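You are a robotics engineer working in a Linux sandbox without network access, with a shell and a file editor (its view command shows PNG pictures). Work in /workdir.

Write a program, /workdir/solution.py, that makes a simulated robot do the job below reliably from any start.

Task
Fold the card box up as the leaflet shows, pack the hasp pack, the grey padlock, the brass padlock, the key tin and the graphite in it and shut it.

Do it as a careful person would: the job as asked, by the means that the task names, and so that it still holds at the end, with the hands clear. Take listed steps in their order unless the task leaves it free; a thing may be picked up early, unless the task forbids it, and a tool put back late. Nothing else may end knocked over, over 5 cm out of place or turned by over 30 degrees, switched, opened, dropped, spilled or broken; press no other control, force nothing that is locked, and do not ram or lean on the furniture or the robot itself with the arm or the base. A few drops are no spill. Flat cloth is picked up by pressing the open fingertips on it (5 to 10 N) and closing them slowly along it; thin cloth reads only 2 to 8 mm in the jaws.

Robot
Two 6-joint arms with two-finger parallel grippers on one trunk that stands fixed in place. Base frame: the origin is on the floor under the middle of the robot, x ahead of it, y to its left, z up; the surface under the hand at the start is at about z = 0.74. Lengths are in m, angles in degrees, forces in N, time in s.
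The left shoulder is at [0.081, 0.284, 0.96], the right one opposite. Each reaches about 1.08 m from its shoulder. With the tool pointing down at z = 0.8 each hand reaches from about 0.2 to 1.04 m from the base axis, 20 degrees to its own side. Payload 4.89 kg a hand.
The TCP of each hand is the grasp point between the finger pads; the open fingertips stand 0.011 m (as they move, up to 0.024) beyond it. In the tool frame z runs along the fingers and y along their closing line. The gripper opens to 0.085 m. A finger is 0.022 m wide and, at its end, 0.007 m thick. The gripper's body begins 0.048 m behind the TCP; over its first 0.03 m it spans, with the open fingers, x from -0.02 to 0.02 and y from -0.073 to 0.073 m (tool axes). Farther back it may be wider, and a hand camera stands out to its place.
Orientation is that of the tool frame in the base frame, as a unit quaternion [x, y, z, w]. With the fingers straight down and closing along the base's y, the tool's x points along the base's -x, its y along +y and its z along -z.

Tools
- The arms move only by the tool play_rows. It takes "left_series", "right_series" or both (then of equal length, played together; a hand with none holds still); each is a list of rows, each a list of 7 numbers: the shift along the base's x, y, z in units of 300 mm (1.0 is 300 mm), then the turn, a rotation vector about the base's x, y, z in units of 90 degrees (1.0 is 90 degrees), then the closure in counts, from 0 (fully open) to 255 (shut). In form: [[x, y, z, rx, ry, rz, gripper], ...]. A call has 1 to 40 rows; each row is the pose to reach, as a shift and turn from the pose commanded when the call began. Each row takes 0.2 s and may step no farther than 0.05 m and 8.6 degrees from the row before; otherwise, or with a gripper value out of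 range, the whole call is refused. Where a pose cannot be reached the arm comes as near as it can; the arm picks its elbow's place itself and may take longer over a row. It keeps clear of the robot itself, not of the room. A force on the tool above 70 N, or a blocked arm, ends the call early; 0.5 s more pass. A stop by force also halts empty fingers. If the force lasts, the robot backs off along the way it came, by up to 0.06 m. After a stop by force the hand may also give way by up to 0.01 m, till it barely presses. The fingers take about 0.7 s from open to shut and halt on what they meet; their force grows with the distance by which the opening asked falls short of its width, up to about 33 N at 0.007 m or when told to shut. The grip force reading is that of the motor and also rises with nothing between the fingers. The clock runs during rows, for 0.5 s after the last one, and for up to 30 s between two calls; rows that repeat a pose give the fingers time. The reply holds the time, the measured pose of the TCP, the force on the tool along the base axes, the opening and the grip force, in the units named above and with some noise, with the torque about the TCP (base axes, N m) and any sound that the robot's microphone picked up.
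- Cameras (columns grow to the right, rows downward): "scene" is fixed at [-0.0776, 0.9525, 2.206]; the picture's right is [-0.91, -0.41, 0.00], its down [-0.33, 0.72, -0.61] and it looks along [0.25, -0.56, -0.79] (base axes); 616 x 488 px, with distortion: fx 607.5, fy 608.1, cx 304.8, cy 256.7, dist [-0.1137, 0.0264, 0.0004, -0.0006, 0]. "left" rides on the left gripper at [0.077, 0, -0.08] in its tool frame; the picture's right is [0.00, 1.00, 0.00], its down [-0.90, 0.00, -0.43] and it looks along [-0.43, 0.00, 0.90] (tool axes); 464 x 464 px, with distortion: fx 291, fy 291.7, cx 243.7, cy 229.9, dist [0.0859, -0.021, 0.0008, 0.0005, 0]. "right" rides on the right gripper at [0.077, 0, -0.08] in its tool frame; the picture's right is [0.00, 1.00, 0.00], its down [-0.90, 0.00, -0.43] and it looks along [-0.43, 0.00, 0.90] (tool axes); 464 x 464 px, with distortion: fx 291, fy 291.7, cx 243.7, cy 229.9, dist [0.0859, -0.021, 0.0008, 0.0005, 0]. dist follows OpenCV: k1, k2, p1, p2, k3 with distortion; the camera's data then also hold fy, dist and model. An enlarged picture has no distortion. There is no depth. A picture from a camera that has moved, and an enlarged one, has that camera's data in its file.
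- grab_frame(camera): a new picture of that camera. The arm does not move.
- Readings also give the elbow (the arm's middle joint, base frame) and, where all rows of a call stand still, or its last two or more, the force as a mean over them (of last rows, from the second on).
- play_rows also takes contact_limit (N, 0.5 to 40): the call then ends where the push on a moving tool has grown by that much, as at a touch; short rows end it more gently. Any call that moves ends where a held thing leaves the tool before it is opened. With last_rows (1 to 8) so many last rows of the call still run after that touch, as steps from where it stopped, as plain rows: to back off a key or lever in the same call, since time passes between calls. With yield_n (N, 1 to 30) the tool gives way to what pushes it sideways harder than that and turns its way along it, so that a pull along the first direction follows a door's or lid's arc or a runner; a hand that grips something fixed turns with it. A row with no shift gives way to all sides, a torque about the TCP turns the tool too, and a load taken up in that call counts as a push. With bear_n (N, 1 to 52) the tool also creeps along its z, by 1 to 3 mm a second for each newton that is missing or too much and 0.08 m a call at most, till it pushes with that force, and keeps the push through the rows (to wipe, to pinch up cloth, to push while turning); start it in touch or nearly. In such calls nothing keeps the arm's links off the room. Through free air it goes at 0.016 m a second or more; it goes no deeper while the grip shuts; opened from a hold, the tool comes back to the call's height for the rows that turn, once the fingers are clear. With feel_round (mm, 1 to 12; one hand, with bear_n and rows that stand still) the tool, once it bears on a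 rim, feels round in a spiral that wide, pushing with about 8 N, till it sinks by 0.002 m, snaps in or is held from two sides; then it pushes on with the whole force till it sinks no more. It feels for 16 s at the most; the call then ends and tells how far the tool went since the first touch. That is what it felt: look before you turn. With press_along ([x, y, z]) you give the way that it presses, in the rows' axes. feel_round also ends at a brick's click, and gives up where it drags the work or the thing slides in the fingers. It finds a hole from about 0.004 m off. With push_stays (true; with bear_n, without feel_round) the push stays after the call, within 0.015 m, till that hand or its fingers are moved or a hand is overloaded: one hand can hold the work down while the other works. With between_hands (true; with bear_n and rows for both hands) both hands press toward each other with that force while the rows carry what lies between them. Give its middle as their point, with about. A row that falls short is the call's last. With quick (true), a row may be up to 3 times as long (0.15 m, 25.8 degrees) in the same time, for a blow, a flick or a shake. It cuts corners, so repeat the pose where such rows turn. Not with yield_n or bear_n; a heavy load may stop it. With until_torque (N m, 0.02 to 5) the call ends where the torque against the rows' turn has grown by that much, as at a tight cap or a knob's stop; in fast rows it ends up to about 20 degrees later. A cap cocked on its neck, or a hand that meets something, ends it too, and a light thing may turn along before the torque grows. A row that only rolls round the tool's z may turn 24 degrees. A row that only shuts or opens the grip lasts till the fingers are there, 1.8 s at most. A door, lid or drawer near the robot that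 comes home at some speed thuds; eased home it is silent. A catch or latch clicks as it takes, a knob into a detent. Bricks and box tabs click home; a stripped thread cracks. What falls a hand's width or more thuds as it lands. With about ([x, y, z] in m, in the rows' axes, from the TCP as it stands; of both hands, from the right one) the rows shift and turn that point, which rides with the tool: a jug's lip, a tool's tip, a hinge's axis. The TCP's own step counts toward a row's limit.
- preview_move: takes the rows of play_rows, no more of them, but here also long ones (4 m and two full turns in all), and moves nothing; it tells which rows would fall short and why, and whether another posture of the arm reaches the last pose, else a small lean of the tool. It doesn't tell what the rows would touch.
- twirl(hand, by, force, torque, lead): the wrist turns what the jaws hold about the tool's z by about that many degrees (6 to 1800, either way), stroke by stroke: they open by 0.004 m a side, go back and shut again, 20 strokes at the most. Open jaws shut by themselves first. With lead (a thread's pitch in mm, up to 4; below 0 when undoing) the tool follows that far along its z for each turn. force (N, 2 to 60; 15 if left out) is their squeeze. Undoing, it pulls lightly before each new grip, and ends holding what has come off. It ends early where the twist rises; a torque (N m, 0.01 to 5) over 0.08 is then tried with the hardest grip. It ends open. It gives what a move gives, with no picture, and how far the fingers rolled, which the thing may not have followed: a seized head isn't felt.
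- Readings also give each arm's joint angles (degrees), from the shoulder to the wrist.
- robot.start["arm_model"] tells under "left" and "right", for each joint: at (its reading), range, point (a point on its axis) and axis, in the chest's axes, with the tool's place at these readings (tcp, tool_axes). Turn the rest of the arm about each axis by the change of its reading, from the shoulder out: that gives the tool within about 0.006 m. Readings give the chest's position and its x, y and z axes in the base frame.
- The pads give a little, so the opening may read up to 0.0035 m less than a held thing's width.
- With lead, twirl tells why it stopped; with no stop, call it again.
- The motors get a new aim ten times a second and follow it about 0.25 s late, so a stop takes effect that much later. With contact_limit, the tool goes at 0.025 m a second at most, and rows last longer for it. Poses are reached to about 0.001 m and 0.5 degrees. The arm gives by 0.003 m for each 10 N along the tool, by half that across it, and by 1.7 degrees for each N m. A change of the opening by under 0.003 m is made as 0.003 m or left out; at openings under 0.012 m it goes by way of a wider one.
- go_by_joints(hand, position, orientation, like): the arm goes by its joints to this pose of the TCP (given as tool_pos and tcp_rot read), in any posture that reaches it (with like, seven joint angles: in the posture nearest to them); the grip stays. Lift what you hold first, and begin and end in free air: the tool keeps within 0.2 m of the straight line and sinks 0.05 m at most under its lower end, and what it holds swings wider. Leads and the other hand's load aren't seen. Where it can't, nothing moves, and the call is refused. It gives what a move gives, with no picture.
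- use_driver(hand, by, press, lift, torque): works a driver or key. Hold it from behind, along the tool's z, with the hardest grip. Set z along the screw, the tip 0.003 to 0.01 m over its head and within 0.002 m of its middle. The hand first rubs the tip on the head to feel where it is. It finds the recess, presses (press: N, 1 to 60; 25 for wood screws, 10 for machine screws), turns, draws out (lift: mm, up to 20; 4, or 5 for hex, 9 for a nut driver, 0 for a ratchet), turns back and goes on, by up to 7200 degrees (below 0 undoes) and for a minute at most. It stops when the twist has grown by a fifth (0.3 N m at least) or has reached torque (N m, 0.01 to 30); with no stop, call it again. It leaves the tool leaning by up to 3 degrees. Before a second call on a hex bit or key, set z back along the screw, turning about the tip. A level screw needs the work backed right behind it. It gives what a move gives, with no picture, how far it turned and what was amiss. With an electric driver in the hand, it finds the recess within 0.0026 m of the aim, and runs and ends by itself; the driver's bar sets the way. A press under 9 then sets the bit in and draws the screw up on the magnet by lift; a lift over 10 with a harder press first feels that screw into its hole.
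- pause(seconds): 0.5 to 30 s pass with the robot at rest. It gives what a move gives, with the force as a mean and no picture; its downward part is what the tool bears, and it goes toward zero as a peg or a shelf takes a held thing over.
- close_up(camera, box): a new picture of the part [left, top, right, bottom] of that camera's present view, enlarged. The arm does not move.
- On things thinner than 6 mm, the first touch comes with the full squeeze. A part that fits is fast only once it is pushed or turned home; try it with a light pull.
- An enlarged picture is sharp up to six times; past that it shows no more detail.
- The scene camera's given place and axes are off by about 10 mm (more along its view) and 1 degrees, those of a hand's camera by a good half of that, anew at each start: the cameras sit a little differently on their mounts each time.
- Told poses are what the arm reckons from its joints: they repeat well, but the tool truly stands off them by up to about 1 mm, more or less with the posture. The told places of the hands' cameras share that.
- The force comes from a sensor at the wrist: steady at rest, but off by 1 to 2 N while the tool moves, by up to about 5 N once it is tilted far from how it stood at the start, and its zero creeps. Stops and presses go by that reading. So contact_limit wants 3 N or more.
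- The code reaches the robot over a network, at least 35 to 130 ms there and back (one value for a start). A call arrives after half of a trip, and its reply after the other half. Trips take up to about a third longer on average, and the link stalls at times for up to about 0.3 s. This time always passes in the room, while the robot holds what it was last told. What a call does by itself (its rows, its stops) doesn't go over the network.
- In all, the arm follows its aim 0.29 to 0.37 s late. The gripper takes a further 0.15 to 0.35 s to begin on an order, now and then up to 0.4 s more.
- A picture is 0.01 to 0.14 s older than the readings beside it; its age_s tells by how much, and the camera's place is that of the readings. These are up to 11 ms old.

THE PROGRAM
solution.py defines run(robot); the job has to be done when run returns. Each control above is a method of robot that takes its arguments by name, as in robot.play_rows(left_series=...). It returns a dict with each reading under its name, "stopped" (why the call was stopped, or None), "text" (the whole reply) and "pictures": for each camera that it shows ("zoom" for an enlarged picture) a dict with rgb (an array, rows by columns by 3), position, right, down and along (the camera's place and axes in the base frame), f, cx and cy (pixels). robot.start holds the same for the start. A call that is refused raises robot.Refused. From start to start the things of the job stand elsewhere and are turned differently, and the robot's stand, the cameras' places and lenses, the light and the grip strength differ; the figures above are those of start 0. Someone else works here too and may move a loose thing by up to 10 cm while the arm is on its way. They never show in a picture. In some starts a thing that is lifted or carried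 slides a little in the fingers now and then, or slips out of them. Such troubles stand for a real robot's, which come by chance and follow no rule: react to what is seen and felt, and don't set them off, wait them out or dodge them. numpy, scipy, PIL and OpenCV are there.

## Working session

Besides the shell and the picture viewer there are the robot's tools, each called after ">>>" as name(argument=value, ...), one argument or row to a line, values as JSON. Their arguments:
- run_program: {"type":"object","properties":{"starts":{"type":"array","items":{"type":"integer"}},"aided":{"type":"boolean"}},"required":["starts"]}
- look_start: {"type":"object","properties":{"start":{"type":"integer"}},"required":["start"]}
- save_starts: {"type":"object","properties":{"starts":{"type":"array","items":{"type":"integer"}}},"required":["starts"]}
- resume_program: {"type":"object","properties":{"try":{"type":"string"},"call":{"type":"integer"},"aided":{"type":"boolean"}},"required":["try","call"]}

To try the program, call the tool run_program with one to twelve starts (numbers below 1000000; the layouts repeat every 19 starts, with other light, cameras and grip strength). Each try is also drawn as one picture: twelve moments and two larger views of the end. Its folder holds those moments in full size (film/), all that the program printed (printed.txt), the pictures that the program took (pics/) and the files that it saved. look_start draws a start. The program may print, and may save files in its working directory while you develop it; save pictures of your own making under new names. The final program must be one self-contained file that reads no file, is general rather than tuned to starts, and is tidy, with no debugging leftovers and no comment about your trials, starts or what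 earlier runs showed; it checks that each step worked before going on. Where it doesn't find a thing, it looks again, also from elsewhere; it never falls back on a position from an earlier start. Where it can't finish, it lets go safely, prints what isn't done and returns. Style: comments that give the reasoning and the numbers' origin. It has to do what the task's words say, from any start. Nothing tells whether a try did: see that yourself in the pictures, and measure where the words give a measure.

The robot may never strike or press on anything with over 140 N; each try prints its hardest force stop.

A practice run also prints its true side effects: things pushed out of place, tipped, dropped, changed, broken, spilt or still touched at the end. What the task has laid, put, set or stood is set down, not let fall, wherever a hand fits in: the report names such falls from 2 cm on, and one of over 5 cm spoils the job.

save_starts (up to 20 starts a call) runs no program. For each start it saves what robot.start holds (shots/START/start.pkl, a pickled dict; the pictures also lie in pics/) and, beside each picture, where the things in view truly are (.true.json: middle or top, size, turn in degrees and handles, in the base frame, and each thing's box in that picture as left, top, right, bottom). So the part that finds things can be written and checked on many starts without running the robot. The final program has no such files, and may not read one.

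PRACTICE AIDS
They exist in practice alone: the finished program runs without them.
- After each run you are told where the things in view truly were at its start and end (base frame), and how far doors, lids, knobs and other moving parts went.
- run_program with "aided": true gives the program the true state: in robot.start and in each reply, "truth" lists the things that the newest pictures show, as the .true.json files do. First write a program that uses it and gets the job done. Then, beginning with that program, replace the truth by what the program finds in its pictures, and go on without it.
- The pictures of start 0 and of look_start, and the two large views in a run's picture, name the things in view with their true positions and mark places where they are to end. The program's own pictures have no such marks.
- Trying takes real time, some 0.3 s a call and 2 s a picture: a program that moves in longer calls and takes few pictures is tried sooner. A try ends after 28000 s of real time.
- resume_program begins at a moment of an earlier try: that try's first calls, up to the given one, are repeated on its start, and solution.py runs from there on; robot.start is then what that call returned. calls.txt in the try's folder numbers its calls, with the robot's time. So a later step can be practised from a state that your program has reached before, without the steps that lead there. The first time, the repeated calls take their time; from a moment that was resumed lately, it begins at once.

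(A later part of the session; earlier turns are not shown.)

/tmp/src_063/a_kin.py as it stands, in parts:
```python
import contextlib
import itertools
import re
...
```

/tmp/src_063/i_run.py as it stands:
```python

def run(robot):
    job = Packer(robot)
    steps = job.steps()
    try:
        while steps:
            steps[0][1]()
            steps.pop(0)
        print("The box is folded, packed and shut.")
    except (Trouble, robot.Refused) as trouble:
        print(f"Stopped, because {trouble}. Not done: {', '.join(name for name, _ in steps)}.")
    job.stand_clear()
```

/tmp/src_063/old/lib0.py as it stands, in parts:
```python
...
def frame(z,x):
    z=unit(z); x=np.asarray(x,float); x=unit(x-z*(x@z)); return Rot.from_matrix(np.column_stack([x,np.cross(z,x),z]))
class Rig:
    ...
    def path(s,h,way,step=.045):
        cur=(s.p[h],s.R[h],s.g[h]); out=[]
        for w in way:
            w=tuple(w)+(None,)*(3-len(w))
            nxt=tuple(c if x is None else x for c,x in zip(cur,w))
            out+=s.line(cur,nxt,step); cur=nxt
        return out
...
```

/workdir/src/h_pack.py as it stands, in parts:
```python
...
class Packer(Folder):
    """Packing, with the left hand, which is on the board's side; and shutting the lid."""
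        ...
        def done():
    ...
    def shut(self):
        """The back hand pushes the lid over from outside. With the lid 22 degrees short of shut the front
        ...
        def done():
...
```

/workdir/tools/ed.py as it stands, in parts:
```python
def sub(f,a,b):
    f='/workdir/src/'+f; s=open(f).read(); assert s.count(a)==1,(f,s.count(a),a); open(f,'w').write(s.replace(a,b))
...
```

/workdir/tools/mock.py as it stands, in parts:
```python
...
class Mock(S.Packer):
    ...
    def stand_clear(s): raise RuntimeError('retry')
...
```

```bash
cd /workdir && cat src/g_fold.py; cat tools/build.py
```

```text
def sweep(a, b, step):
    """Angles from a to b degrees, in radians."""
    return np.radians(np.linspace(a, b, int(abs(b - a) / step) + 2))


class Folder(Worker):
    """The folds of the leaflet. A crease keeps about 0.6 of the angle that it is bent to, if it is held
    there for some seconds, so each flap is bent far past its place while the other hand holds the card down.

    Flaps are worked with the back of a shut finger, because open fingers curl in under a push. That back is
    5.7 mm off the tool's axis at the tip and steps out to 12.7 mm at 6.5 mm above it."""
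    PAD, STEP = 5.7, (12.7, 6.5)

    def flap_poses(self, hinge, out, camera):
        """Gives poses of the shut hand by how far out from the hinge, and how high, its tip is."""
        def at(outward, height):
            return self.box.pose([*(np.array(hinge) + np.array(out) * outward), height], camera)
        return at

    def pry(self, hand, at, length, start, newtons=16, easing=(15, 50)):
        """Lifts a flap that lies at `start` degrees. The finger stands on the table and pushes the edge with
        15 N, so that friction carries it up along its arc. Gives how far out of place the edge was felt."""
        rig, start = self.rig, start if start > 7 else 0
        out, zero = unit(at(1, 0).p - at(0, 0).p), rig.force(hand)
        span, rise = length * ray(np.radians(start))
        rig.go({hand: [at(length + 9, 3)]}, step=4)
        rig.go({hand: [at(length + 9, -1.5)]}, step=1, rest=1)
        table = -1.5 + max(0.3 * (rig.force(hand) - zero)[2], 0.5)      # the arm gives 0.3 mm a newton
        log("   table", round(table, 1), self.box.axes @ (rig.force(hand) - zero))  # dev
        reach = span - newtons / 2
        for _ in range(3):
            rig.go({hand: [at(self.PAD + reach, table - 0.5)]}, step=4)
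            push = (rig.force(hand) - zero) @ out
            slid = (rig.measured(hand).p - at(self.PAD, 0).p) @ out + 1.5 - span
            log("   push", round(push, 1), round(reach, 1), "slid", round(slid, 1), self.box.axes @ rig.force(hand))  # dev
            if push > newtons - 2:
                break
            reach -= min(4, (newtons - push) / 1.7)      # finger and arm together give 1 mm for 1.7 N
        if push < 8 and not start:
            raise Trouble("the flap's edge was not felt")
        way = []
        for a in sweep(start + 3, 82, 6):
            # From 15 degrees on the flap needs ever less of the push, and the tip moves down its face.
            short = np.interp(np.degrees(a), easing, [span + slid - reach, 3])
            sink = np.interp(np.degrees(a), [10, 50], [0, 5])
            way.append(at(self.PAD + slid + (length - short) * np.cos(a) + 1.5 * np.sin(a),
                          table + (length - 1) * np.sin(a) - sink - rise))
        rig.go({hand: way}, step=8)
        self.show("pried", hand)  # dev
        rig.go({hand: [at(length * 0.6, length - 4), at(length + 8, length - 6), at(length + 12, 8)]}, step=12)
        return 0 if start else slid

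    def crease(self, hand, at, length, slid, peak, seconds):
        """Pushes a flap that stands at 25 degrees or more over to `peak`, holds it and lets it come back."""
        def pushing(a):
            if a < np.pi / 2:
                return at(*(length * ray(a) + (slid + 13.5, -15)))
            # Past the upright the finger's lowest corner bears on the flap, 11 mm from its edge.
            normal = ray(a - np.pi / 2)
            corner = min([(-self.PAD, 0), (-self.STEP[0], self.STEP[1])], key=lambda c: normal @ c)
            return at(*((slid, CARD / 2) + (length - 11) * ray(a) + CARD / 2 * normal - corner))

        self.rig.go({hand: [pushing(a) for a in sweep(30, peak, 10)]}, step=12, rest=1)
        self.rig.wait(seconds)
        self.show("peak", hand)  # dev
        self.rig.go({hand: [pushing(a) for a in sweep(peak, 75, 15)] + [at(length * 0.5 + 18, length + 12)]}, step=12)

    def fold(self, name, hand, along, camera, holding, peak, least):
        """Folds a flap, with the finger `along` its crease, until it stays at `least` degrees."""
        _, hinge, out, outline = PANELS[name]
        length = np.max(np.subtract(outline, hinge) @ out)
        at = self.flap_poses(hinge + along * np.abs(out)[::-1], out, camera)
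        holder = HANDS[hand == "left"]

        def act(attempt):
            angle = self.bent.get(name, 0)
            self.arrive({hand: at(length + 9, 10), holder: self.box.pose(*holding)},
                        {hand: at(length + 12, 0)}, {hand: at(-25, 25)})
            self.hold(holder, out)
            slid = self.pry(hand, at, length, angle) if angle < 25 else 0
            self.bent[name] = 0.58 * peak
            self.crease(hand, at, length, slid, peak + 5 * (angle > least - 20), 10)
            self.release(holder)

        def done():
            self.look(name)
            return self.bent[name] >= least

        self.repeat(act, done)

    def side(self, side):
        s, (hand, d) = SIDES[side], self.hand_for(side)
        # The floor stops the ears, and with them the side, at about 150 degrees.
        self.fold(f"{side} side", hand, 35 * d, (0, d), ((-38 * s, -50 * d, 10), (0, -d), (0, -18 * d), 50), 156, 76)
        self.bent.update({f"{side} {end} ear": -12 for end in ("front", "back")})

    def sides(self):
        """The side with more room goes first. It is then a handle to bring the blank to a better place."""
        room = {"far": self.room.from_leaflet(self.box.point((180, 35 * self.hand_for("far")[1], 5))),
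                "near": self.room.on_table(self.box.point((-160, 35 * self.hand_for("near")[1], 0))) - 15}
        log("   side room", room)  # dev
        first, second = sorted(SIDES, key=room.get, reverse=True)
        try:
            self.side(first)
        except Trouble:
            first, second = second, first
            self.side(first)
        self.side(second)

    def ears(self, end):
        """The inner finger's back sweeps each ear in, while the outer finger passes outside the side wall.
        The jaws then narrow, so that the pad keeps the wall up while the ear is bent on to 155 degrees."""
        e = 1 if end == "front" else -1
        hand, holder = (self.front, self.back)[::e]
        names = {f"{side} {end} ear": s for side, s in SIDES.items()}

        def jaws(s, inner, outer, y, z=16, lean=0):
            return self.box.pose((s * (inner + outer) / 2, e * y, z), (0, e), (s * lean, 0), outer - inner)

        def fold_in(name, s):
            # Folding the side has splayed the ear, by up to 30 degrees.
            outside = np.abs(folded({**self.bent, name: -30})[name][..., 0]).max() + self.STEP[0]
            self.arrive({hand: jaws(s, outside, outside, 126),
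                         holder: self.box.pose((0, -60 if e > 0 else 35, 10), (0, -e), (0, -20 * e), 60)},
                        {hand: jaws(s, 64, 116, 72)})
            self.hold(holder)
            # Leaning outward, the finger meets the ear low down. A push high up would tip the side
            # in instead, and the ear would jam on the card under it.
            self.rig.go({hand: [jaws(s, *a) for a in ((100, 118, 132, 10, 6), (75, 118, 122, 10, 6))]}, step=12, rest=2)
            self.show("ear mid", hand)  # dev
            self.rig.go({hand: [jaws(s, *a) for a in ((66, 118, 104, 13, 3), (64, 116, 72))]}, step=12)
            self.rig.go({hand: [jaws(s, 77, 104, 66)]}, rest=3)
            self.rig.go({hand: [jaws(s, 77, 104, 48)]}, step=8, rest=1)
            self.show("ear peak", hand)  # dev
            self.rig.go({hand: [jaws(s, *a) for a in ((77, 104, 70), (66, 116, 76), (66, 116, 104), (66, 116, 112, 75))]}, step=14)
            self.bent[name] = 83
            self.release(holder)

        def act(attempt):
            for name, s in names.items():
                if self.bent[name] < 65:
                    fold_in(name, s)

        def done():
            self.look(*names)
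            return all(self.bent[name] >= 65 for name in names)

        self.repeat(act, done)

    def front_wall(self):
        """Raises the front wall by its free end and rolls that over the ears until its tabs click in."""
        hand, rig = self.front, self.rig
        at = self.flap_poses((0, 141.3), (0, 1), (-1, 0))
        creases = ("front wall", "wall top", "inner wall")

        def jaws(inner, outer):
            """The pose with the two fingertips at these (y, z)."""
            (y, z), across = np.add(inner, outer) / 2, np.subtract(outer, inner)
            lean = -np.degrees(np.arctan2(across[1], across[0]))
            return self.box.pose((-45, y, z), (-1, 0), (0, lean), np.linalg.norm(across))

        def touch(wall, top, total):
            """Where a fingertip bears on the inner wall, for these angles of the wall, its top and all three."""
            wall, top, total = np.radians([wall, wall + top, total])
            hinge = np.array([89, CARD / 2]) + 48.9 * ray(wall) + 6.8 * ray(top)
            if total < np.radians(95):
                return hinge + 48 * ray(total) + (13.5, -20)
            normal = ray(total - np.pi / 2)
            corner = min([(0, 0), (-self.PAD, 0), (-self.STEP[0], self.STEP[1])], key=lambda c: normal @ c)
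            return hinge + 35 * ray(total) + CARD / 2 * normal - corner

        def push_over():
            # Each crease takes a share of the bend by its leverage; the shut fingers follow that shape.
            way = [touch(*a) for a in ((0, 3, 40), (2, 5, 60), (8, 8, 78), (17, 10, 94), (35, 23, 115),
                                       (55, 24, 140), (70, 22, 162))]
            rig.go({hand: [jaws(p, p) for p in [(205, 16)] + way]}, step=7, rest=5)
            # The inner finger keeps the end down while the outer one opens out, well round the wall. The jaws
            # follow up to 0.75 s later than the arm, so they get a head start and the arm goes slowly.
            tip = way[-1] - (4, 0)
            rig.go({hand: [jaws(tip, tip + (12, -1))]}, step=2, rest=2)
            rig.go({hand: [jaws(tip, (140, 62))]}, step=2.5, rest=2)
            rig.go({hand: [jaws(tip, outer) for outer in ((138, 30), (118, 30), (102.9, 38))]}, step=4, rest=2)

        def roll_in():
            way = [jaws(touch(90, top, total), (91, z)) for top, total, z in
                   ((22, 182, 36), (22, 197, 32), (22, 215, 28), (25, 232, 24), (32, 247, 20), (45, 260, 17))]
            rig.go({hand: way + [jaws((79.5, 16), (90.5, 16))]}, step=2, rest=3)
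            self.bent.update(zip(creases, (90, 92, 88)))
            self.show("rolled", hand)  # dev

        def lock():
            # A pinch brings the tabs over their slots. The other hand presses the wall's top, and from 30 N on they
            # snap in as the pinch eases. Pressed without the pinch they wedge on the floor, so each try starts afresh.
            def top(z):
                return self.box.pose((63, 84, z), (0, -1), (14, -22))

            for newtons in (44, 52, 52):
                self.travel({self.back: top(66)}, 75)
                rig.go({hand: [jaws((78, 16), (91, 16))]}, step=3, rest=1)
                rig.go({hand: [rig.aim[hand].moved(gap=0)]}, rest=4)
                log("   pinch", round(rig.opening(hand), 1), self.box.axes @ rig.force(hand), self.box.local(rig.measured(hand).tip))  # dev
                # Two walls and the ear between them measure 9 to 10 mm; anything else is a wall that has got away.
                if not 7.5 < rig.opening(hand) < 14:
                    return
                rig.go({self.back: [top(46)]}, step=3, rest=1)
                self.press(self.back, rig.aim[self.back], newtons)
                rig.go({hand: [rig.aim[hand].moved(gap=11)]}, rest=3)
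                self.show(f"press {newtons} clicks {rig.clicks} {self.box.local(rig.measured(self.back).tip)}", hand)  # dev
                if rig.clicks:
                    return
                self.release(self.back)

        def act(attempt):
            wall, _, inner = (self.bent.get(name, 0) for name in creases)
            holding = {self.back: self.box.pose((0, -60, 10), (0, -1), (0, -12), 60)}
            rolled = wall + inner > 75
            if rolled and wall < 40:
                # The inner wall has taken all of the bend, so the wall is raised by its own edge.
                edge = self.flap_poses((0, 89), (0, 1), (-1, 0))
                self.arrive({hand: edge(66, 10), **holding})
                self.hold(self.back, (0, 1))
                self.crease(hand, edge, 53, self.pry(hand, edge, 57, wall) if wall < 25 else 0, 89, 10)
                self.release(self.back)
                return
            if wall >= 80:
                # It is wedged in place, but its tabs are not home.
                self.arrive({hand: jaws((64, 16), (98, 16))})
            else:
                # A wall that has been rolled before leans half open, and is taken between the fingers.
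                outer = np.array([102 + 49 * np.cos(np.radians(wall)), 28])
                self.arrive({hand: jaws(outer + (-66, 50), outer) if rolled else at(61, 10), **holding},
                            {hand: at(64, 0)}, {hand: jaws((72, 67), (138, 30))}, {hand: jaws((56, 60), (91, 36))})
                self.hold(self.back, (0, 1))
                if rolled:
                    rig.go({hand: [jaws((56, 72), (102.9, 38))]}, step=4, rest=1)
                else:
                    # Whichever crease yields first takes all of the bend. A hard push makes it the outermost.
                    if inner < 25:
                        self.pry(hand, at, 52, inner, 23, (45, 82))
                    push_over()
                roll_in()
                self.release(self.back)
            lock()
            rig.go({hand: [rig.aim[hand].moved(gap=30)]}, rest=3)
            rig.go({hand: [jaws((70, 90), (100, 90))]}, step=10)
            self.release(self.back)

        def done():
            self.bent.update(zip(creases, (90, 92, 88)))
            self.look("front wall")
            if self.bent["front wall"] < 80:
                self.bent.update({"wall top": 10, "inner wall": 90})
                self.look("front wall", "inner wall")
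                return False
            return rig.clicks

        rig.clicks = 0
        self.repeat(act, done, 6)
        self.bent["front wall"] = 90
        self.bent.update({f"{side} {name}": 89 for side in SIDES for name in ("side", "front ear")})

    def tuck(self):
        """The tuck is the handle to raise the back wall by. It is left at about 67 degrees: from there a
        finger can steer it into the box, where it then bears on the front wall and keeps the lid shut."""
        self.fold("tuck", self.back, 0, (-1, 0), ((0, -175, 10), (0, 1), (0, 20), 60), 112, 55)

    def back_wall(self, end):
        """Swings the back wall upright by the tuck and brings it back to `end` degrees."""
        hand, rig = self.back, self.rig

        def held(wall, lag=0.25, gap=0, depth=18):
            """The pinch on the tuck. The hand turns by the share `lag` less than the wall does."""
            tuck = self.bent["tuck"] - wall * lag
            a = np.radians(tuck)
            tip = lid_point(wall, 0, 168.6 + depth * np.cos(a), depth * np.sin(a)) - (20, 0, 0)
            return self.box.pose(tip, (-1, 0), (0, wall + tuck - 90), gap)

        def swing(a, b, lag):
            return {hand: [held(wall, lag) for wall in np.degrees(sweep(a, b, 10))]}

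        def act(attempt):
            start = self.bent.get("back wall", 0)
            self.arrive({hand: held(start, 0, 36, 50), self.front: self.box.pose((0, -10, 16), (0, -1), (0, 35), 60)},
                        {hand: held(0, 0)}, {hand: held(80, 0.45)})
            self.hold(self.front, newtons=15)
            # The lid's crease takes some of the bend, so the wall is upright at 98 degrees. An arm that
            # has to reach across the box gets less far, and only with its hand steeper.
            peak, lag = next((option for option in ((98, 0.25), (95, 0.35), (88, 0.45), (80, 0.45))
                              if rig.can([swing(start, *option)])), (70, 0.45))
            rig.go({hand: [held(start, 0, 36)]}, step=15)
            rig.go({hand: [held(start, 0)]}, rest=1)
            rig.go(swing(start, peak, lag), step=20, rest=1, carrying=True)
            self.show(f"raised {peak}", hand)  # dev
            raised.append(attempt)
            if end:
                rig.wait(6 + 10 * attempt)
            rig.go(swing(peak, end + 20, lag), step=20)
            rig.go({hand: [held(end, 0)]}, step=20, rest=0 if end else 15)
            rig.go({hand: [held(end, 0, 40)]}, rest=2)
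            rig.go({hand: [held(end, 0, 40, 80)]})
            self.bent["back wall"] = end
            self.release(self.front)

        def done():
            self.look("back wall")
            return raised and (self.bent["back wall"] > 22 if end else self.bent["back wall"] < 20)

        raised = []
        self.repeat(act, done)

    def wings(self):
        """The wings have to stand square or a little more, or they meet the sides when the lid comes down."""
        for side, s in SIDES.items():
            hand, d = self.hand_for(side)
            self.fold(f"{side} wing", hand, -235 + 30 * d, (0, d),
                      ((-25 * s, -232 - 53 * d, 10), (0, -d), (0, -20 * d), 50), 164, 86)
"""build.py [final] [show] [keep] [last=N] [resume=RUN:STEP] [hook=file]"""
import sys,pickle,glob,base64,zlib
o=dict((a.split('=')+[1])[:2] for a in sys.argv[1:])
src=''.join(open(f).read() for f in sorted(glob.glob('/workdir/src/[a-i]_*.py')))
if 'final' in o:
    src=''.join(l for l in src.splitlines(True) if not l.rstrip().endswith('# dev'))
else:
    src+=open('/workdir/src/dev1.py').read(); state=None
    if 'resume' in o:
        r,k=o['resume'].split(':'); b=open(f'/workdir/runs/{r}/state{k}.pkl','rb').read()
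        state=base64.b64encode(zlib.compress(b)).decode(); print('resume',r,'call',pickle.loads(b)['call'])
    src+=f"SHOW={'show' in o}\nKEEP={'keep' in o}\nLAST={int(o.get('last',99))}\nSTATE={state!r}\n"
    if 'hook' in o: src+=open(o['hook']).read()
compile(src,'s','exec')
open('/workdir/solution.py','w').write(src); print(len(src.splitlines()),'lines')
```

```bash
cd /workdir && cp -r src /tmp/src_069pre && python3 tools/build.py && OMP_NUM_THREADS=1 timeout 550 python3 tools/mock.py 2>&1 | tail -30; cat tools/sumry.py; cat tools/mock.py | head -80
```

```text
1894 lines
1 clock 645 calls 262 pics 84 cpu 7 minR {'left': 574, 'right': 344}
0 clock 698 calls 279 pics 96 cpu 9 minR {'left': 508, 'right': 319}
2 clock 651 calls 261 pics 84 cpu 7 minR {'left': 563, 'right': 360}
3 clock 646 calls 259 pics 84 cpu 7 minR {'left': 563, 'right': 360}
4 clock 648 calls 262 pics 84 cpu 7 minR {'left': 574, 'right': 344}
5 clock 679 calls 275 pics 92 cpu 8 minR {'left': 594, 'right': 363}
6 clock 667 calls 271 pics 90 cpu 8 minR {'left': 629, 'right': 337} 
  find the blank: PRINT survey 170 no free way was found for the arms
7 clock 650 calls 262 pics 84 cpu 7 minR {'left': 563, 'right': 360}
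8 clock 653 calls 266 pics 88 cpu 7 minR {'left': 608, 'right': 367}
9 clock 650 calls 262 pics 84 cpu 7 minR {'left': 574, 'right': 344}
10 clock 675 calls 274 pics 92 cpu 8 minR {'left': 575, 'right': 322}
11 clock 665 calls 267 pics 88 cpu 7 minR {'left': 541, 'right': 360}
13 clock 646 calls 261 pics 84 cpu 7 minR {'left': 563, 'right': 360}
12 clock 678 calls 275 pics 92 cpu 8 minR {'left': 563, 'right': 351}
15 clock 661 calls 268 pics 88 cpu 7 minR {'left': 591, 'right': 372}
14 clock 686 calls 274 pics 92 cpu 9 minR {'left': 523, 'right': 349}
17 clock 645 calls 261 pics 84 cpu 7 minR {'left': 580, 'right': 353}
16 clock 706 calls 287 pics 100 cpu 9 minR {'left': 563, 'right': 333}
18 clock 655 calls 266 pics 88 cpu 7 minR {'left': 613, 'right': 343}
"""sumry.py RUNPREFIX : one short report per start"""
import sys,glob,re
for d in sorted(glob.glob(f'/workdir/runs/{sys.argv[1]}_*'),key=lambda d:int(d.split('start')[1])):
    L=open(d+'/log.txt').read().splitlines(); step=''; ev=[]
    for l in L:
        if l.startswith('=='): step=l.split()[1]
        elif l.startswith('Starting'): ev.append(f'{step}:RETRY({l[25:75]})')
        elif 'goal (' in l: ev.append(f'{step}:slide')
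        elif 'nudge' in l: ev.append(f'{step}:nudge')
        elif '!! short' in l: ev.append(f'{step}:short')
        elif m:=re.search(r'press (\d+) clicks [1-9]',l): ev.append(f'{step}:click{m[1]}')
        elif m:=re.search(r'rolled FL \[(.*?)\] FR \[(.*?)\]',l): ev.append(f'{step}:rolled')
        elif 'pried' in l: ev.append(f'{step}:pry')
        elif m:=re.search(r'tuck (1\d\d) FL',l): ev.append(f'{step}:t{m[1]}')
        elif l.startswith('   lid'): ev.append(l.strip())
        elif 'STOP' in l and not re.search('left the tool|as much as was asked',l): ev.append(f'{step}:STOP({l[8:90]})')
        elif 'grip ' in l: ev.append(f'{step}:g')
    s=' '.join(ev)
    for usual in ('1:pry','1:pry','3:pry','3:rolled','5:pry','7:pry','7:pry','9:g','10:g','11:g','12:g','13:g','14:t104'): s=s.replace(usual+' ','',1)
    print(d.split('/')[-1],L[-1][:90] if L[-1].startswith('DONE') else 'FAILED@'+step+' '+[l for l in L if l.strip() and not l.startswith('   ')][-1][:100],'|',s[:int(sys.argv[2]) if len(sys.argv)>2 else 420])
import sys,time,traceback; sys.path.insert(0,'/workdir/tools')
from off import *
from scipy.spatial.transform import Rotation as Ro
S=load(); G=S.Rig.move.__globals__
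LINES=[]
G['log']=lambda *a: LINES.append(' '.join(map(str,a))); G['SHOW']=False; G['lid_angle']=lambda *a:92
G['print']=lambda *a: LINES.append('PRINT '+' '.join(map(str,a[1:]))+' @'+'>'.join(f.name for f in traceback.extract_tb(sys.exc_info()[2])[1:]))
class Fake:
    def __init__(s,st):
        s.start=start(st)[0]; s.r={k:v for k,v in s.start.items() if k!='pictures'}; s.r['stopped']=None; s.r['text']=''; s.n=0; s.truth={}
        chest=np.array(s.start['chest position'])*1000
        s.arms={h:S.Arm(s.start['arm_model'][h],chest) for h in S.HANDS}; s.minR={h:999 for h in S.HANDS}; s.pics=0
    def play_rows(s,**k):
        s.n+=1; s.r=dict(s.r)
        for h in S.HANDS:
            rows=k.get(h+'_series')
            if not rows: continue
            assert 1<=len(rows)<=40
            p0=np.array(s.r[h+'_tool_pos'])*1000; R0=Ro.from_quat(s.r[h+'_tcp_rot']).as_matrix(); q=np.radians(s.r[h+'_joint angles'])[S.Arm.USED]
            last=np.zeros(6)
            for r in rows:
                r=np.array(r); assert np.linalg.norm(r[:3]-last[:3])*300<=50,'long row'
                assert (Ro.from_rotvec(r[3:6]*np.pi/2)*Ro.from_rotvec(last[3:]*np.pi/2).inv()).magnitude()<=np.radians(8.6),'turn'
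                last=r[:6]; p=p0+r[:3]*300; R=S.turn(r[3:6]*np.pi/2)@R0; q=s.arms[h].solve(p,R,q)
                if p[2]+R[2,2]*S.tip_reach(85*(1-r[6]/255))<750: s.minR[h]=min(s.minR[h],np.linalg.norm(p[:2]-s.arms[h].points[0,:2]))
            j=np.zeros(7); j[S.Arm.USED]=np.degrees(q)
            s.r.update({h+"_tool_pos":p/1000,h+"_tcp_rot":Ro.from_matrix(R).as_quat(),h+"_joint angles":j,h+"_finger_gap":max(.0093,.085*(1-r[6]/255)),h+'_contact_force':[0,0,45 if 'bear_n' in k else 0],h+'_gripper_force':20})
            n=len(rows)
        s.r['clock']+=.2*n+.6; s.r['heard']='click, click'
        return s.r
    def pause(s,seconds): s.r['clock']+=seconds; return s.r
class Mock(S.Packer):
    def snap(s,h): s.robot.pics+=1
    def survey(s):
        B,R,M=cached(S,s.st); s.overview(0); s.box=B; s.front,s.back=S.HANDS[::-1] if B.mirrored else S.HANDS
        s.rig.obstacles.append(lambda b:(R.from_leaflet(b[:,:3])-b[:,3]).min()); s.room=R
        for away,hh,side,tilt in ((230,410,1,0),(110,410,-1,20),(170,200,-1,20)):
            try: s.views_from({h:s.eye(B.point((0,-77+e*away,0)),hh,B.vector((0,e*side,0)),tilt) for h,e in ((s.front,1),(s.back,-1))},290)
            except S.Trouble as e: LINES.append('PRINT survey %s %s'%(away,e))
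        s.views_from(s.look_poses(),285)
    def look(s,*l):
        s.views_from(s.look_poses())
        for n in l if s.acted else ():
            if 'side' in n: s.bent[n]=86
            if 'wing' in n: s.bent[n]=93
    acted=True
    def stand_clear(s): raise RuntimeError('retry')
    def make_out(s,v,l=()): return True
    def in_place(s): s.robot.pics+=2; return True
    def pry(s,hand,at,length,*a):
        out=S.unit(at(1,0).p-at(0,0).p); f=s.rig.force; c=[0]
        def force(h): c[0]+=1; return out*15*(c[0]>2)
        s.rig.force=force; super().pry(hand,at,length,*a); s.rig.force=f; return 0
    def spot(s,item,view,near,reach,least=0):
        if np.linalg.norm(s.box.local(s.ground(near))[:2])<110:
            s.seen[item.name]=s.place_for(item); LINES.append('place %s'%(s.box.local(s.seen[item.name][0])[:2]-item.place).round()); return True
        t=s.d[item.name]; a=np.radians(t['yaw']+(90 if item.shackle else 0))
        s.seen[item.name]=np.array([*(np.array(t['centre'][:2])*1000-S.ray(a)*item.shackle/2),751]),a; return True
    def holds(s,n=0): return True
def one(st):
    j=Mock(Fake(st)); j.st=st; j.d=survey(st)[1]; t0=time.time(); out=[]
    for name,step in j.steps():
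        LINES.clear()
        try: step()
        except Exception as e: out.append(f'  {name}: FAIL '+(str(e) if isinstance(e,S.Trouble) else '' if isinstance(e,RuntimeError) else traceback.format_exc()[-600:])); bad=1
        else: bad=0
        rooms=[int(l.split()[-1]) for l in LINES if '!! room' in l]
        if rooms: out.append(f'  {name}: room {min(rooms)}')
        out+=['  '+name+': '+l for l in dict.fromkeys(LINES) if l.startswith('PRINT')]
        if 'v' in sys.argv: out+=[name[:22]+l for l in dict.fromkeys(LINES) if 'goal' in l or 'place [' in l or 'raised 8' in l or 'raised 7' in l][:5]
        if bad: break
    print(st,'clock %.0f calls %d pics %d cpu %.0f'%(j.robot.r['clock'],j.robot.n,j.robot.pics,time.time()-t0),'minR',{h:round(v) for h,v in j.robot.minR.items()},*['\n'+o for o in out],flush=True)
if __name__=='__main__':
    from multiprocessing import Pool
    Pool(2).map(one,[int(a) for a in sys.argv[1:] if a.isdigit()] or range(19),1)
```

```bash
cd /workdir && python3 - <<'E'
import sys; sys.path.insert(0,'tools')
from ed import *
sub('a_kin.py','import contextlib\n','''"""Folds the card box as the leaflet shows, packs the five things and shuts the lid.

The hand cameras find the blank, the leaflet and the things. The box is a model of panels and creases that is
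fitted to its outline in the pictures, and every move is laid out in the box's own frame. Each step is looked
at, or felt, afterwards and is done again if it has not worked.

Lengths are in mm, forces in N, and angles in degrees unless they go into a sine or a rotation.
"""
import contextlib
''')
open('src/i_run.py','w').write('''

def run(robot):
    job = Packer(robot)
    steps = job.steps()
    try:
        while steps:
            steps[0][1]()
            steps.pop(0)
        print("The box is folded, packed and shut.")
    except Exception as error:      # whatever has gone wrong, the hands have to let go and get clear
        print(f"Stopped: {error}. Not done: {', '.join(name for name, _ in steps)}.")
    with contextlib.suppress(robot.Refused):
        job.stand_clear()
''')
E
python3 tools/build.py
```

```text
1903 lines
```

>>> run_program(
  starts=[381,401,421,441,464,488,512,522,542,557,584,605],
  aided=true,
)

```text
start 381: the program ran to its end; ended at 807 s after 375 calls; force stops 0; side effects: none; picture: runs/069_start381/film.png
truly, at the start (base frame, m): card box middle [0.457, -0.227, 0.741], turned 176.0 degrees; hasp pack middle [0.599, 0.169, 0.76], turned -113.0 degrees; card box inside top [0.457, -0.229, 0.743], turned 176.0 degrees; grey padlock middle [0.489, 0.131, 0.76], turned -113.0 degrees; brass padlock middle [0.522, 0.213, 0.759], turned -113.0 degrees; key tin middle [0.588, 0.061, 0.76], turned -113.0 degrees; graphite middle [0.66, 0.133, 0.76], turned -113.0 degrees; card box left side middle [0.583, -0.235, 0.741], turned to 0.0 degrees (shut 90.0, open 0.0); card box left back ear middle [0.576, -0.348, 0.741], turned to 0.0 degrees (shut 90.0, open 0.0); card box back wall middle [0.45, -0.341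, 0.741], turned to -0.0 degrees (shut 90.0, open 0.0); box leaflet middle [0.779, -0.274, 0.873], turned -92.0 degrees; card box left front ear middle [0.59, -0.121, 0.741], turned to -0.0 degrees (shut 90.0, open 0.0); card box front wall middle [0.464, -0.114, 0.741], turned to -0.0 degrees (shut 90.0, open 0.0); card box left lid wing middle [0.559, -0.46, 0.741], turned to 0.0 degrees (shut 90.0, open 0.0); card box lid middle [0.443, -0.449, 0.741], turned to 0.0 degrees (shut 90.0, open 0.0); card box wall top middle [0.466, -0.086, 0.741], turned to -0.0 degrees (shut 90.0, open 0.0)
truly, at the end (base frame, m): card box inside top [0.494, -0.162, 0.743], turned -180.0 degrees; card box wall top middle [0.494, -0.074, 0.79], turned to 91.0 degrees (shut 90.0, open 0.0); card box back wall middle [0.494, -0.249, 0.766], turned to 90.0 degrees (shut 90.0, open 0.0); card box front wall middle [0.494, -0.071, 0.766], turned to 89.4 degrees (shut 90.0, open 0.0); card box lid middle [0.494, -0.165, 0.787], turned to 92.3 degrees (shut 90.0, open 0.0); card box inner wall middle [0.494, -0.078, 0.766], turned to 88.1 degrees (shut 90.0, open 0.0); card box lid flap middle [0.494, -0.081, 0.764], turned to 87.9 degrees (shut 90.0, open 0.0); card box left lid wing middle [0.59, -0.162, 0.768], turned to 94.3 degrees (shut 90.0, open 0.0); card box left side middle [0.596, -0.16, 0.766], turned to 89.4 degrees (shut 90.0, open 0.0); box leaflet middle [0.779, -0.274, 0.873], turned -92.0 degrees; card box right lid wing middle [0.398, -0.163, 0.768], turned to 93.8 degrees (shut 90.0, open 0.0); shed set board middle [0.572, 0.138, 0.745], turned -113.0 degrees; card box right side middle [0.392, -0.16, 0.766], turned to 89.4 degrees (shut 90.0, open 0.0)
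truly, parts that move: card box left side turns from 90 (shut) to 0 (open) degrees: 0 at the start, 0 to 146.1 on the way, 89.4 at the end; card box left back ear turns from 90 (shut) to 0 (open) degrees: 0 at the start, -27.7 to 156.4 on the way, 89.6 at the end; card box back wall turns from 90 (shut) to 0 (open) degrees: -0 at the start, -0.9 to 90.5 on the way, 90 at the end; card box left front ear turns from 90 (shut) to 0 (open) degrees: -0 at the start, -27.8 to 153.4 on the way, 89.6 at the end; card box front wall turns from 90 (shut) to 0 (open) degrees: -0 at the start, -0 to 90.6 on the way, 89.4 at the end; card box left lid wing turns from 90 (shut) to 0 (open) degrees: 0 at the start, 0 to 158 on the way, 94.3 at the end; card box lid turns from 90 (shut) to 0 (open) degrees: 0 at the start, -4.2 to 92.3 on the way, 92.3 at the end; card box wall top turns from 90 (shut) to 0 (open) degrees: -0 at the start, -0 to 95 on the way, 91 at the end

start 401: the program ran to its end; ended at 763 s after 361 calls; force stops 0; side effects: none; picture: runs/069_start401/film.png
truly, at the start (base frame, m): card box middle [0.448, -0.11, 0.741], turned -151.0 degrees; hasp pack middle [0.643, 0.223, 0.76], turned -151.0 degrees; card box inside top [0.449, -0.112, 0.743], turned -151.0 degrees; grey padlock middle [0.534, 0.261, 0.76], turned -151.0 degrees; brass padlock middle [0.61, 0.304, 0.759], turned -151.0 degrees; key tin middle [0.568, 0.144, 0.76], turned -151.0 degrees; graphite middle [0.669, 0.157, 0.76], turned -151.0 degrees; card box left side middle [0.558, -0.049, 0.741], turned to 0.0 degrees (shut 90.0, open 0.0); card box left back ear middle [0.613, -0.148, 0.741], turned to 0.0 degrees (shut 90.0, open 0.0); card box back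 wall middle [0.503, -0.21, 0.741], turned to -0.0 degrees (shut 90.0, open 0.0); box leaflet middle [0.803, -0.197, 0.873], turned -86.0 degrees; card box left front ear middle [0.502, 0.051, 0.741], turned to -0.0 degrees (shut 90.0, open 0.0); card box left lid wing middle [0.659, -0.251, 0.741], turned to 0.0 degrees (shut 90.0, open 0.0); card box front wall middle [0.392, -0.011, 0.741], turned to -0.0 degrees (shut 90.0, open 0.0); card box lid middle [0.556, -0.305, 0.741], turned to 0.0 degrees (shut 90.0, open 0.0); card box wall top middle [0.379, 0.013, 0.741], turned to -0.0 degrees (shut 90.0, open 0.0)
truly, at the end (base frame, m): card box inside top [0.505, -0.16, 0.743], turned -179.0 degrees; card box wall top middle [0.504, -0.073, 0.79], turned to 93.2 degrees (shut 90.0, open 0.0); card box back wall middle [0.505, -0.248, 0.766], turned to 88.4 degrees (shut 90.0, open 0.0); card box front wall middle [0.504, -0.069, 0.766], turned to 89.4 degrees (shut 90.0, open 0.0); card box lid middle [0.505, -0.165, 0.787], turned to 93.9 degrees (shut 90.0, open 0.0); card box inner wall middle [0.504, -0.076, 0.766], turned to 86.0 degrees (shut 90.0, open 0.0); card box lid flap middle [0.504, -0.081, 0.764], turned to 86.0 degrees (shut 90.0, open 0.0); card box left lid wing middle [0.6, -0.162, 0.768], turned to 93.7 degrees (shut 90.0, open 0.0); card box left side middle [0.606, -0.158, 0.766], turned to 89.5 degrees (shut 90.0, open 0.0); box leaflet middle [0.803, -0.197, 0.873], turned -86.0 degrees; card box right lid wing middle [0.409, -0.163, 0.768], turned to 94.5 degrees (shut 90.0, open 0.0); card box right side middle [0.403, -0.159, 0.766], turned to 89.6 degrees (shut 90.0, open 0.0); shed set board middle [0.604, 0.215, 0.745], turned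 -152.0 degrees
truly, parts that move: card box left side turns from 90 (shut) to 0 (open) degrees: 0 at the start, 0 to 145.9 on the way, 89.5 at the end; card box left back ear turns from 90 (shut) to 0 (open) degrees: 0 at the start, -27.2 to 156 on the way, 89.5 at the end; card box back wall turns from 90 (shut) to 0 (open) degrees: -0 at the start, -0.2 to 90.5 on the way, 88.4 at the end; card box left front ear turns from 90 (shut) to 0 (open) degrees: -0 at the start, -27.2 to 153.4 on the way, 89.6 at the end; card box left lid wing turns from 90 (shut) to 0 (open) degrees: 0 at the start, 0 to 157 on the way, 93.7 at the end; card box front wall turns from 90 (shut) to 0 (open) degrees: -0 at the start, -0 to 90.6 on the way, 89.4 at the end; card box lid turns from 90 (shut) to 0 (open) degrees: 0 at the start, -5.3 to 93.9 on the way, 93.9 at the end; card box wall top turns from 90 (shut) to 0 (open) degrees: -0 at the start, -0 to 95 on the way, 93.2 at the end

start 421: the program ran to its end; ended at 777 s after 362 calls; force stops 0; side effects: none; picture: runs/069_start421/film.png
truly, at the start (base frame, m): card box middle [0.444, -0.172, 0.741], turned -156.0 degrees; hasp pack middle [0.656, 0.231, 0.76], turned 124.0 degrees; card box inside top [0.444, -0.173, 0.743], turned -156.0 degrees; grey padlock middle [0.682, 0.344, 0.76], turned 124.0 degrees; brass padlock middle [0.734, 0.272, 0.759], turned 124.0 degrees; key tin middle [0.57, 0.298, 0.76], turned 124.0 degrees; graphite middle [0.593, 0.198, 0.76], turned 124.0 degrees; box leaflet middle [0.797, -0.159, 0.873], turned -93.0 degrees; shed set board middle [0.644, 0.269, 0.745], turned 124.0 degrees; card box left back ear middle [0.604, -0.225, 0.741], turned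 to 0.0 degrees (shut 90.0, open 0.0); card box left lid wing middle [0.64, -0.332, 0.741], turned to 0.0 degrees (shut 90.0, open 0.0); card box left side middle [0.559, -0.121, 0.741], turned to 0.0 degrees (shut 90.0, open 0.0); card box back wall middle [0.489, -0.276, 0.741], turned to -0.0 degrees (shut 90.0, open 0.0); card box lid middle [0.532, -0.375, 0.741], turned to 0.0 degrees (shut 90.0, open 0.0); card box left front ear middle [0.513, -0.016, 0.741], turned to -0.0 degrees (shut 90.0, open 0.0); card box lid flap middle [0.574, -0.471, 0.741], turned to 0.0 degrees (shut 90.0, open 0.0)
truly, at the end (base frame, m): card box inside top [0.503, -0.163, 0.743], turned 180.0 degrees; card box wall top middle [0.503, -0.075, 0.79], turned to 91.6 degrees (shut 90.0, open 0.0); card box back wall middle [0.503, -0.25, 0.766], turned to 90.0 degrees (shut 90.0, open 0.0); card box lid middle [0.503, -0.166, 0.787], turned to 92.3 degrees (shut 90.0, open 0.0); card box front wall middle [0.503, -0.072, 0.766], turned to 89.4 degrees (shut 90.0, open 0.0); card box inner wall middle [0.503, -0.079, 0.766], turned to 87.6 degrees (shut 90.0, open 0.0); card box lid flap middle [0.503, -0.083, 0.764], turned to 87.9 degrees (shut 90.0, open 0.0); card box left lid wing middle [0.599, -0.164, 0.768], turned to 94.5 degrees (shut 90.0, open 0.0); card box left side middle [0.605, -0.161, 0.766], turned to 89.4 degrees (shut 90.0, open 0.0); box leaflet middle [0.797, -0.159, 0.873], turned -93.0 degrees; card box right lid wing middle [0.407, -0.164, 0.768], turned to 93.3 degrees (shut 90.0, open 0.0); card box right side middle [0.401, -0.161, 0.766], turned to 89.4 degrees (shut 90.0, open 0.0); shed set board middle [0.644, 0.269, 0.745], turned 124.0 degrees
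truly, parts that move: card box left back ear turns from 90 (shut) to 0 (open) degrees: 0 at the start, -26.5 to 154.1 on the way, 89.6 at the end; card box left lid wing turns from 90 (shut) to 0 (open) degrees: 0 at the start, 0 to 158.3 on the way, 94.5 at the end; card box left side turns from 90 (shut) to 0 (open) degrees: 0 at the start, 0 to 145.7 on the way, 89.4 at the end; card box back wall turns from 90 (shut) to 0 (open) degrees: -0 at the start, -0.1 to 90.5 on the way, 90 at the end; card box lid turns from 90 (shut) to 0 (open) degrees: 0 at the start, -4.6 to 92.3 on the way, 92.3 at the end; card box left front ear turns from 90 (shut) to 0 (open) degrees: -0 at the start, -26.6 to 153.8 on the way, 89.6 at the end; card box lid flap turns from 90 (shut) to 0 (open) degrees: 0 at the start, 0 to 108.8 on the way, 87.9 at the end; card box right back ear turns from 90 (shut) to 0 (open) degrees: 0 at the start, -23.8 to 157.5 on the way, 89.6 at the end

start 441: the program ran to its end; ended at 807 s after 383 calls; force stops 0; side effects: none; picture: runs/069_start441/film.png
truly, at the start (base frame, m): card box middle [0.46, -0.265, 0.741], turned -170.0 degrees; hasp pack middle [0.65, 0.154, 0.76], turned -131.0 degrees; card box inside top [0.461, -0.267, 0.743], turned -170.0 degrees; grey padlock middle [0.534, 0.152, 0.76], turned -131.0 degrees; brass padlock middle [0.59, 0.219, 0.759], turned -131.0 degrees; key tin middle [0.607, 0.055, 0.76], turned -131.0 degrees; graphite middle [0.697, 0.102, 0.76], turned -131.0 degrees; box leaflet middle [0.789, -0.33, 0.873], turned -90.0 degrees; card box left back ear middle [0.603, -0.356, 0.741], turned to 0.0 degrees (shut 90.0, open 0.0); card box left lid wing middle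 [0.612, -0.468, 0.741], turned to 0.0 degrees (shut 90.0, open 0.0); card box left side middle [0.585, -0.244, 0.741], turned to 0.0 degrees (shut 90.0, open 0.0); shed set board middle [0.616, 0.134, 0.745], turned -131.0 degrees; card box back wall middle [0.479, -0.378, 0.741], turned to -0.0 degrees (shut 90.0, open 0.0); card box lid middle [0.497, -0.485, 0.741], turned to 0.0 degrees (shut 90.0, open 0.0); card box left front ear middle [0.565, -0.131, 0.741], turned to -0.0 degrees (shut 90.0, open 0.0); card box lid flap middle [0.515, -0.587, 0.741], turned to 0.0 degrees (shut 90.0, open 0.0)
truly, at the end (base frame, m): card box inside top [0.495, -0.181, 0.743], turned 179.0 degrees; card box wall top middle [0.497, -0.094, 0.791], turned to 89.7 degrees (shut 90.0, open 0.0); card box back wall middle [0.493, -0.269, 0.766], turned to 90.0 degrees (shut 90.0, open 0.0); card box front wall middle [0.497, -0.09, 0.766], turned to 89.4 degrees (shut 90.0, open 0.0); card box lid middle [0.495, -0.185, 0.787], turned to 92.3 degrees (shut 90.0, open 0.0); card box inner wall middle [0.497, -0.097, 0.766], turned to 89.5 degrees (shut 90.0, open 0.0); card box lid flap middle [0.497, -0.101, 0.764], turned to 87.9 degrees (shut 90.0, open 0.0); card box left lid wing middle [0.591, -0.184, 0.768], turned to 93.7 degrees (shut 90.0, open 0.0); card box left side middle [0.597, -0.182, 0.766], turned to 89.4 degrees (shut 90.0, open 0.0); box leaflet middle [0.789, -0.33, 0.873], turned -90.0 degrees; card box right lid wing middle [0.4, -0.18, 0.768], turned to 94.8 degrees (shut 90.0, open 0.0); card box right side middle [0.393, -0.177, 0.766], turned to 89.4 degrees (shut 90.0, open 0.0); shed set board middle [0.616, 0.134, 0.745], turned -131.0 degrees
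truly, parts that move: card box left back ear turns from 90 (shut) to 0 (open) degrees: 0 at the start, -27.9 to 153.5 on the way, 89.6 at the end; card box left lid wing turns from 90 (shut) to 0 (open) degrees: 0 at the start, 0 to 157.1 on the way, 93.7 at the end; card box left side turns from 90 (shut) to 0 (open) degrees: 0 at the start, 0 to 146.4 on the way, 89.4 at the end; card box back wall turns from 90 (shut) to 0 (open) degrees: -0 at the start, -0.5 to 90.5 on the way, 90 at the end; card box lid turns from 90 (shut) to 0 (open) degrees: 0 at the start, -1.8 to 92.3 on the way, 92.3 at the end; card box left front ear turns from 90 (shut) to 0 (open) degrees: -0 at the start, -27.9 to 153.5 on the way, 89.6 at the end; card box lid flap turns from 90 (shut) to 0 (open) degrees: 0 at the start, 0 to 107.4 on the way, 87.9 at the end; card box front wall turns from 90 (shut) to 0 (open) degrees: -0 at the start, -0 to 90.6 on the way, 89.4 at the end

start 464: the program ran to its end; ended at 772 s after 380 calls; force stops 0; side effects: none; picture: runs/069_start464/film.png
truly, at the start (base frame, m): card box middle [0.492, -0.162, 0.741], turned 179.0 degrees; hasp pack middle [0.557, 0.122, 0.76], turned 105.0 degrees; card box inside top [0.492, -0.164, 0.743], turned 179.0 degrees; grey padlock middle [0.62, 0.22, 0.76], turned 105.0 degrees; brass padlock middle [0.645, 0.135, 0.759], turned 105.0 degrees; key tin middle [0.499, 0.213, 0.76], turned 105.0 degrees; graphite middle [0.488, 0.112, 0.76], turned 105.0 degrees; card box left side middle [0.619, -0.165, 0.741], turned to 0.0 degrees (shut 90.0, open 0.0); card box back wall middle [0.49, -0.276, 0.741], turned to -0.0 degrees (shut 90.0, open 0.0); card box front wall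 middle [0.495, -0.049, 0.741], turned to -0.0 degrees (shut 90.0, open 0.0); card box left back ear middle [0.616, -0.278, 0.741], turned to 0.0 degrees (shut 90.0, open 0.0); card box left front ear middle [0.621, -0.05, 0.741], turned to -0.0 degrees (shut 90.0, open 0.0); card box wall top middle [0.495, -0.021, 0.741], turned to -0.0 degrees (shut 90.0, open 0.0); shed set board middle [0.559, 0.162, 0.745], turned 105.0 degrees; card box right side middle [0.366, -0.16, 0.741], turned to 0.0 degrees (shut 90.0, open 0.0); card box inner wall middle [0.496, 0.007, 0.741], turned to -0.0 degrees (shut 90.0, open 0.0)
truly, at the end (base frame, m): card box inside top [0.514, -0.163, 0.743], turned -180.0 degrees; card box wall top middle [0.514, -0.076, 0.791], turned to 90.2 degrees (shut 90.0, open 0.0); card box back wall middle [0.514, -0.251, 0.766], turned to 90.0 degrees (shut 90.0, open 0.0); card box lid middle [0.514, -0.167, 0.787], turned to 92.3 degrees (shut 90.0, open 0.0); card box front wall middle [0.514, -0.072, 0.766], turned to 89.4 degrees (shut 90.0, open 0.0); card box inner wall middle [0.514, -0.079, 0.766], turned to 89.0 degrees (shut 90.0, open 0.0); card box lid flap middle [0.514, -0.083, 0.764], turned to 87.9 degrees (shut 90.0, open 0.0); card box left lid wing middle [0.61, -0.164, 0.768], turned to 93.2 degrees (shut 90.0, open 0.0); card box left side middle [0.616, -0.161, 0.766], turned to 89.4 degrees (shut 90.0, open 0.0); card box right lid wing middle [0.418, -0.164, 0.768], turned to 93.7 degrees (shut 90.0, open 0.0); card box right side middle [0.412, -0.162, 0.766], turned to 89.4 degrees (shut 90.0, open 0.0); shed set board middle [0.559, 0.162, 0.745], turned 105.0 degrees; box leaflet middle [0.919, -0.169, 0.873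], turned -108.0 degrees
truly, parts that move: card box left side turns from 90 (shut) to 0 (open) degrees: 0 at the start, 0 to 145.8 on the way, 89.4 at the end; card box back wall turns from 90 (shut) to 0 (open) degrees: -0 at the start, -0.1 to 90.5 on the way, 90 at the end; card box front wall turns from 90 (shut) to 0 (open) degrees: -0 at the start, -0 to 90.6 on the way, 89.4 at the end; card box left back ear turns from 90 (shut) to 0 (open) degrees: 0 at the start, -26.8 to 156.6 on the way, 89.6 at the end; card box left front ear turns from 90 (shut) to 0 (open) degrees: -0 at the start, -26.9 to 153.1 on the way, 89.6 at the end; card box wall top turns from 90 (shut) to 0 (open) degrees: -0 at the start, -0 to 94.8 on the way, 90.2 at the end; card box right side turns from 90 (shut) to 0 (open) degrees: 0 at the start, 0 to 145.5 on the way, 89.4 at the end; card box inner wall turns from 90 (shut) to 0 (open) degrees: -0 at the start, -0 to 121.6 on the way, 89 at the end

start 488: the program ran to its end; ended at 747 s after 363 calls; force stops 0; side effects: none; picture: runs/069_start488/film.png
truly, at the start (base frame, m): card box middle [0.466, -0.139, 0.741], turned -155.0 degrees; hasp pack middle [0.387, 0.235, 0.76], turned -3.0 degrees; card box inside top [0.466, -0.14, 0.743], turned -155.0 degrees; grey padlock middle [0.46, 0.145, 0.76], turned -3.0 degrees; brass padlock middle [0.372, 0.148, 0.759], turned -3.0 degrees; key tin middle [0.491, 0.262, 0.76], turned -3.0 degrees; graphite middle [0.399, 0.304, 0.76], turned -3.0 degrees; box leaflet middle [0.797, -0.067, 0.873], turned -79.0 degrees; card box left side middle [0.58, -0.085, 0.741], turned to 0.0 degrees (shut 90.0, open 0.0); card box left back ear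 middle [0.628, -0.187, 0.741], turned to 0.0 degrees (shut 90.0, open 0.0); card box left front ear middle [0.53, 0.019, 0.741], turned to -0.0 degrees (shut 90.0, open 0.0); card box back wall middle [0.514, -0.241, 0.741], turned to -0.0 degrees (shut 90.0, open 0.0); card box front wall middle [0.417, -0.036, 0.741], turned to -0.0 degrees (shut 90.0, open 0.0); card box left lid wing middle [0.667, -0.293, 0.741], turned to 0.0 degrees (shut 90.0, open 0.0); card box wall top middle [0.405, -0.011, 0.741], turned to -0.0 degrees (shut 90.0, open 0.0); card box lid middle [0.561, -0.34, 0.741], turned to 0.0 degrees (shut 90.0, open 0.0)
truly, at the end (base frame, m): card box inside top [0.502, -0.162, 0.743], turned 179.0 degrees; card box wall top middle [0.503, -0.074, 0.791], turned to 90.2 degrees (shut 90.0, open 0.0); card box back wall middle [0.501, -0.249, 0.766], turned to 90.0 degrees (shut 90.0, open 0.0); card box lid middle [0.502, -0.165, 0.787], turned to 92.3 degrees (shut 90.0, open 0.0); card box front wall middle [0.503, -0.071, 0.766], turned to 89.4 degrees (shut 90.0, open 0.0); card box inner wall middle [0.503, -0.078, 0.766], turned to 88.9 degrees (shut 90.0, open 0.0); card box lid flap middle [0.503, -0.082, 0.764], turned to 87.9 degrees (shut 90.0, open 0.0); card box left lid wing middle [0.598, -0.164, 0.768], turned to 94.8 degrees (shut 90.0, open 0.0); card box left side middle [0.604, -0.161, 0.766], turned to 89.4 degrees (shut 90.0, open 0.0); box leaflet middle [0.797, -0.067, 0.873], turned -79.0 degrees; card box right lid wing middle [0.406, -0.162, 0.768], turned to 93.9 degrees (shut 90.0, open 0.0); card box right side middle [0.4, -0.159, 0.766], turned to 89.4 degrees (shut 90.0, open 0.0); shed set board middle [0.424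, 0.221, 0.745], turned -3.0 degrees
truly, parts that move: card box left side turns from 90 (shut) to 0 (open) degrees: 0 at the start, 0 to 145.5 on the way, 89.4 at the end; card box left back ear turns from 90 (shut) to 0 (open) degrees: 0 at the start, -26.2 to 152.8 on the way, 89.6 at the end; card box left front ear turns from 90 (shut) to 0 (open) degrees: -0 at the start, -26.3 to 152.7 on the way, 89.6 at the end; card box back wall turns from 90 (shut) to 0 (open) degrees: -0 at the start, -0.1 to 90.5 on the way, 90 at the end; card box front wall turns from 90 (shut) to 0 (open) degrees: -0 at the start, -0 to 90.6 on the way, 89.4 at the end; card box left lid wing turns from 90 (shut) to 0 (open) degrees: 0 at the start, 0 to 158.8 on the way, 94.8 at the end; card box wall top turns from 90 (shut) to 0 (open) degrees: -0 at the start, -0 to 94.7 on the way, 90.2 at the end; card box lid turns from 90 (shut) to 0 (open) degrees: 0 at the start, -4.8 to 92.3 on the way, 92.3 at the end

start 512: the program ran to its end; ended at 846 s after 409 calls; force stops 0; side effects: none; picture: runs/069_start512/film.png
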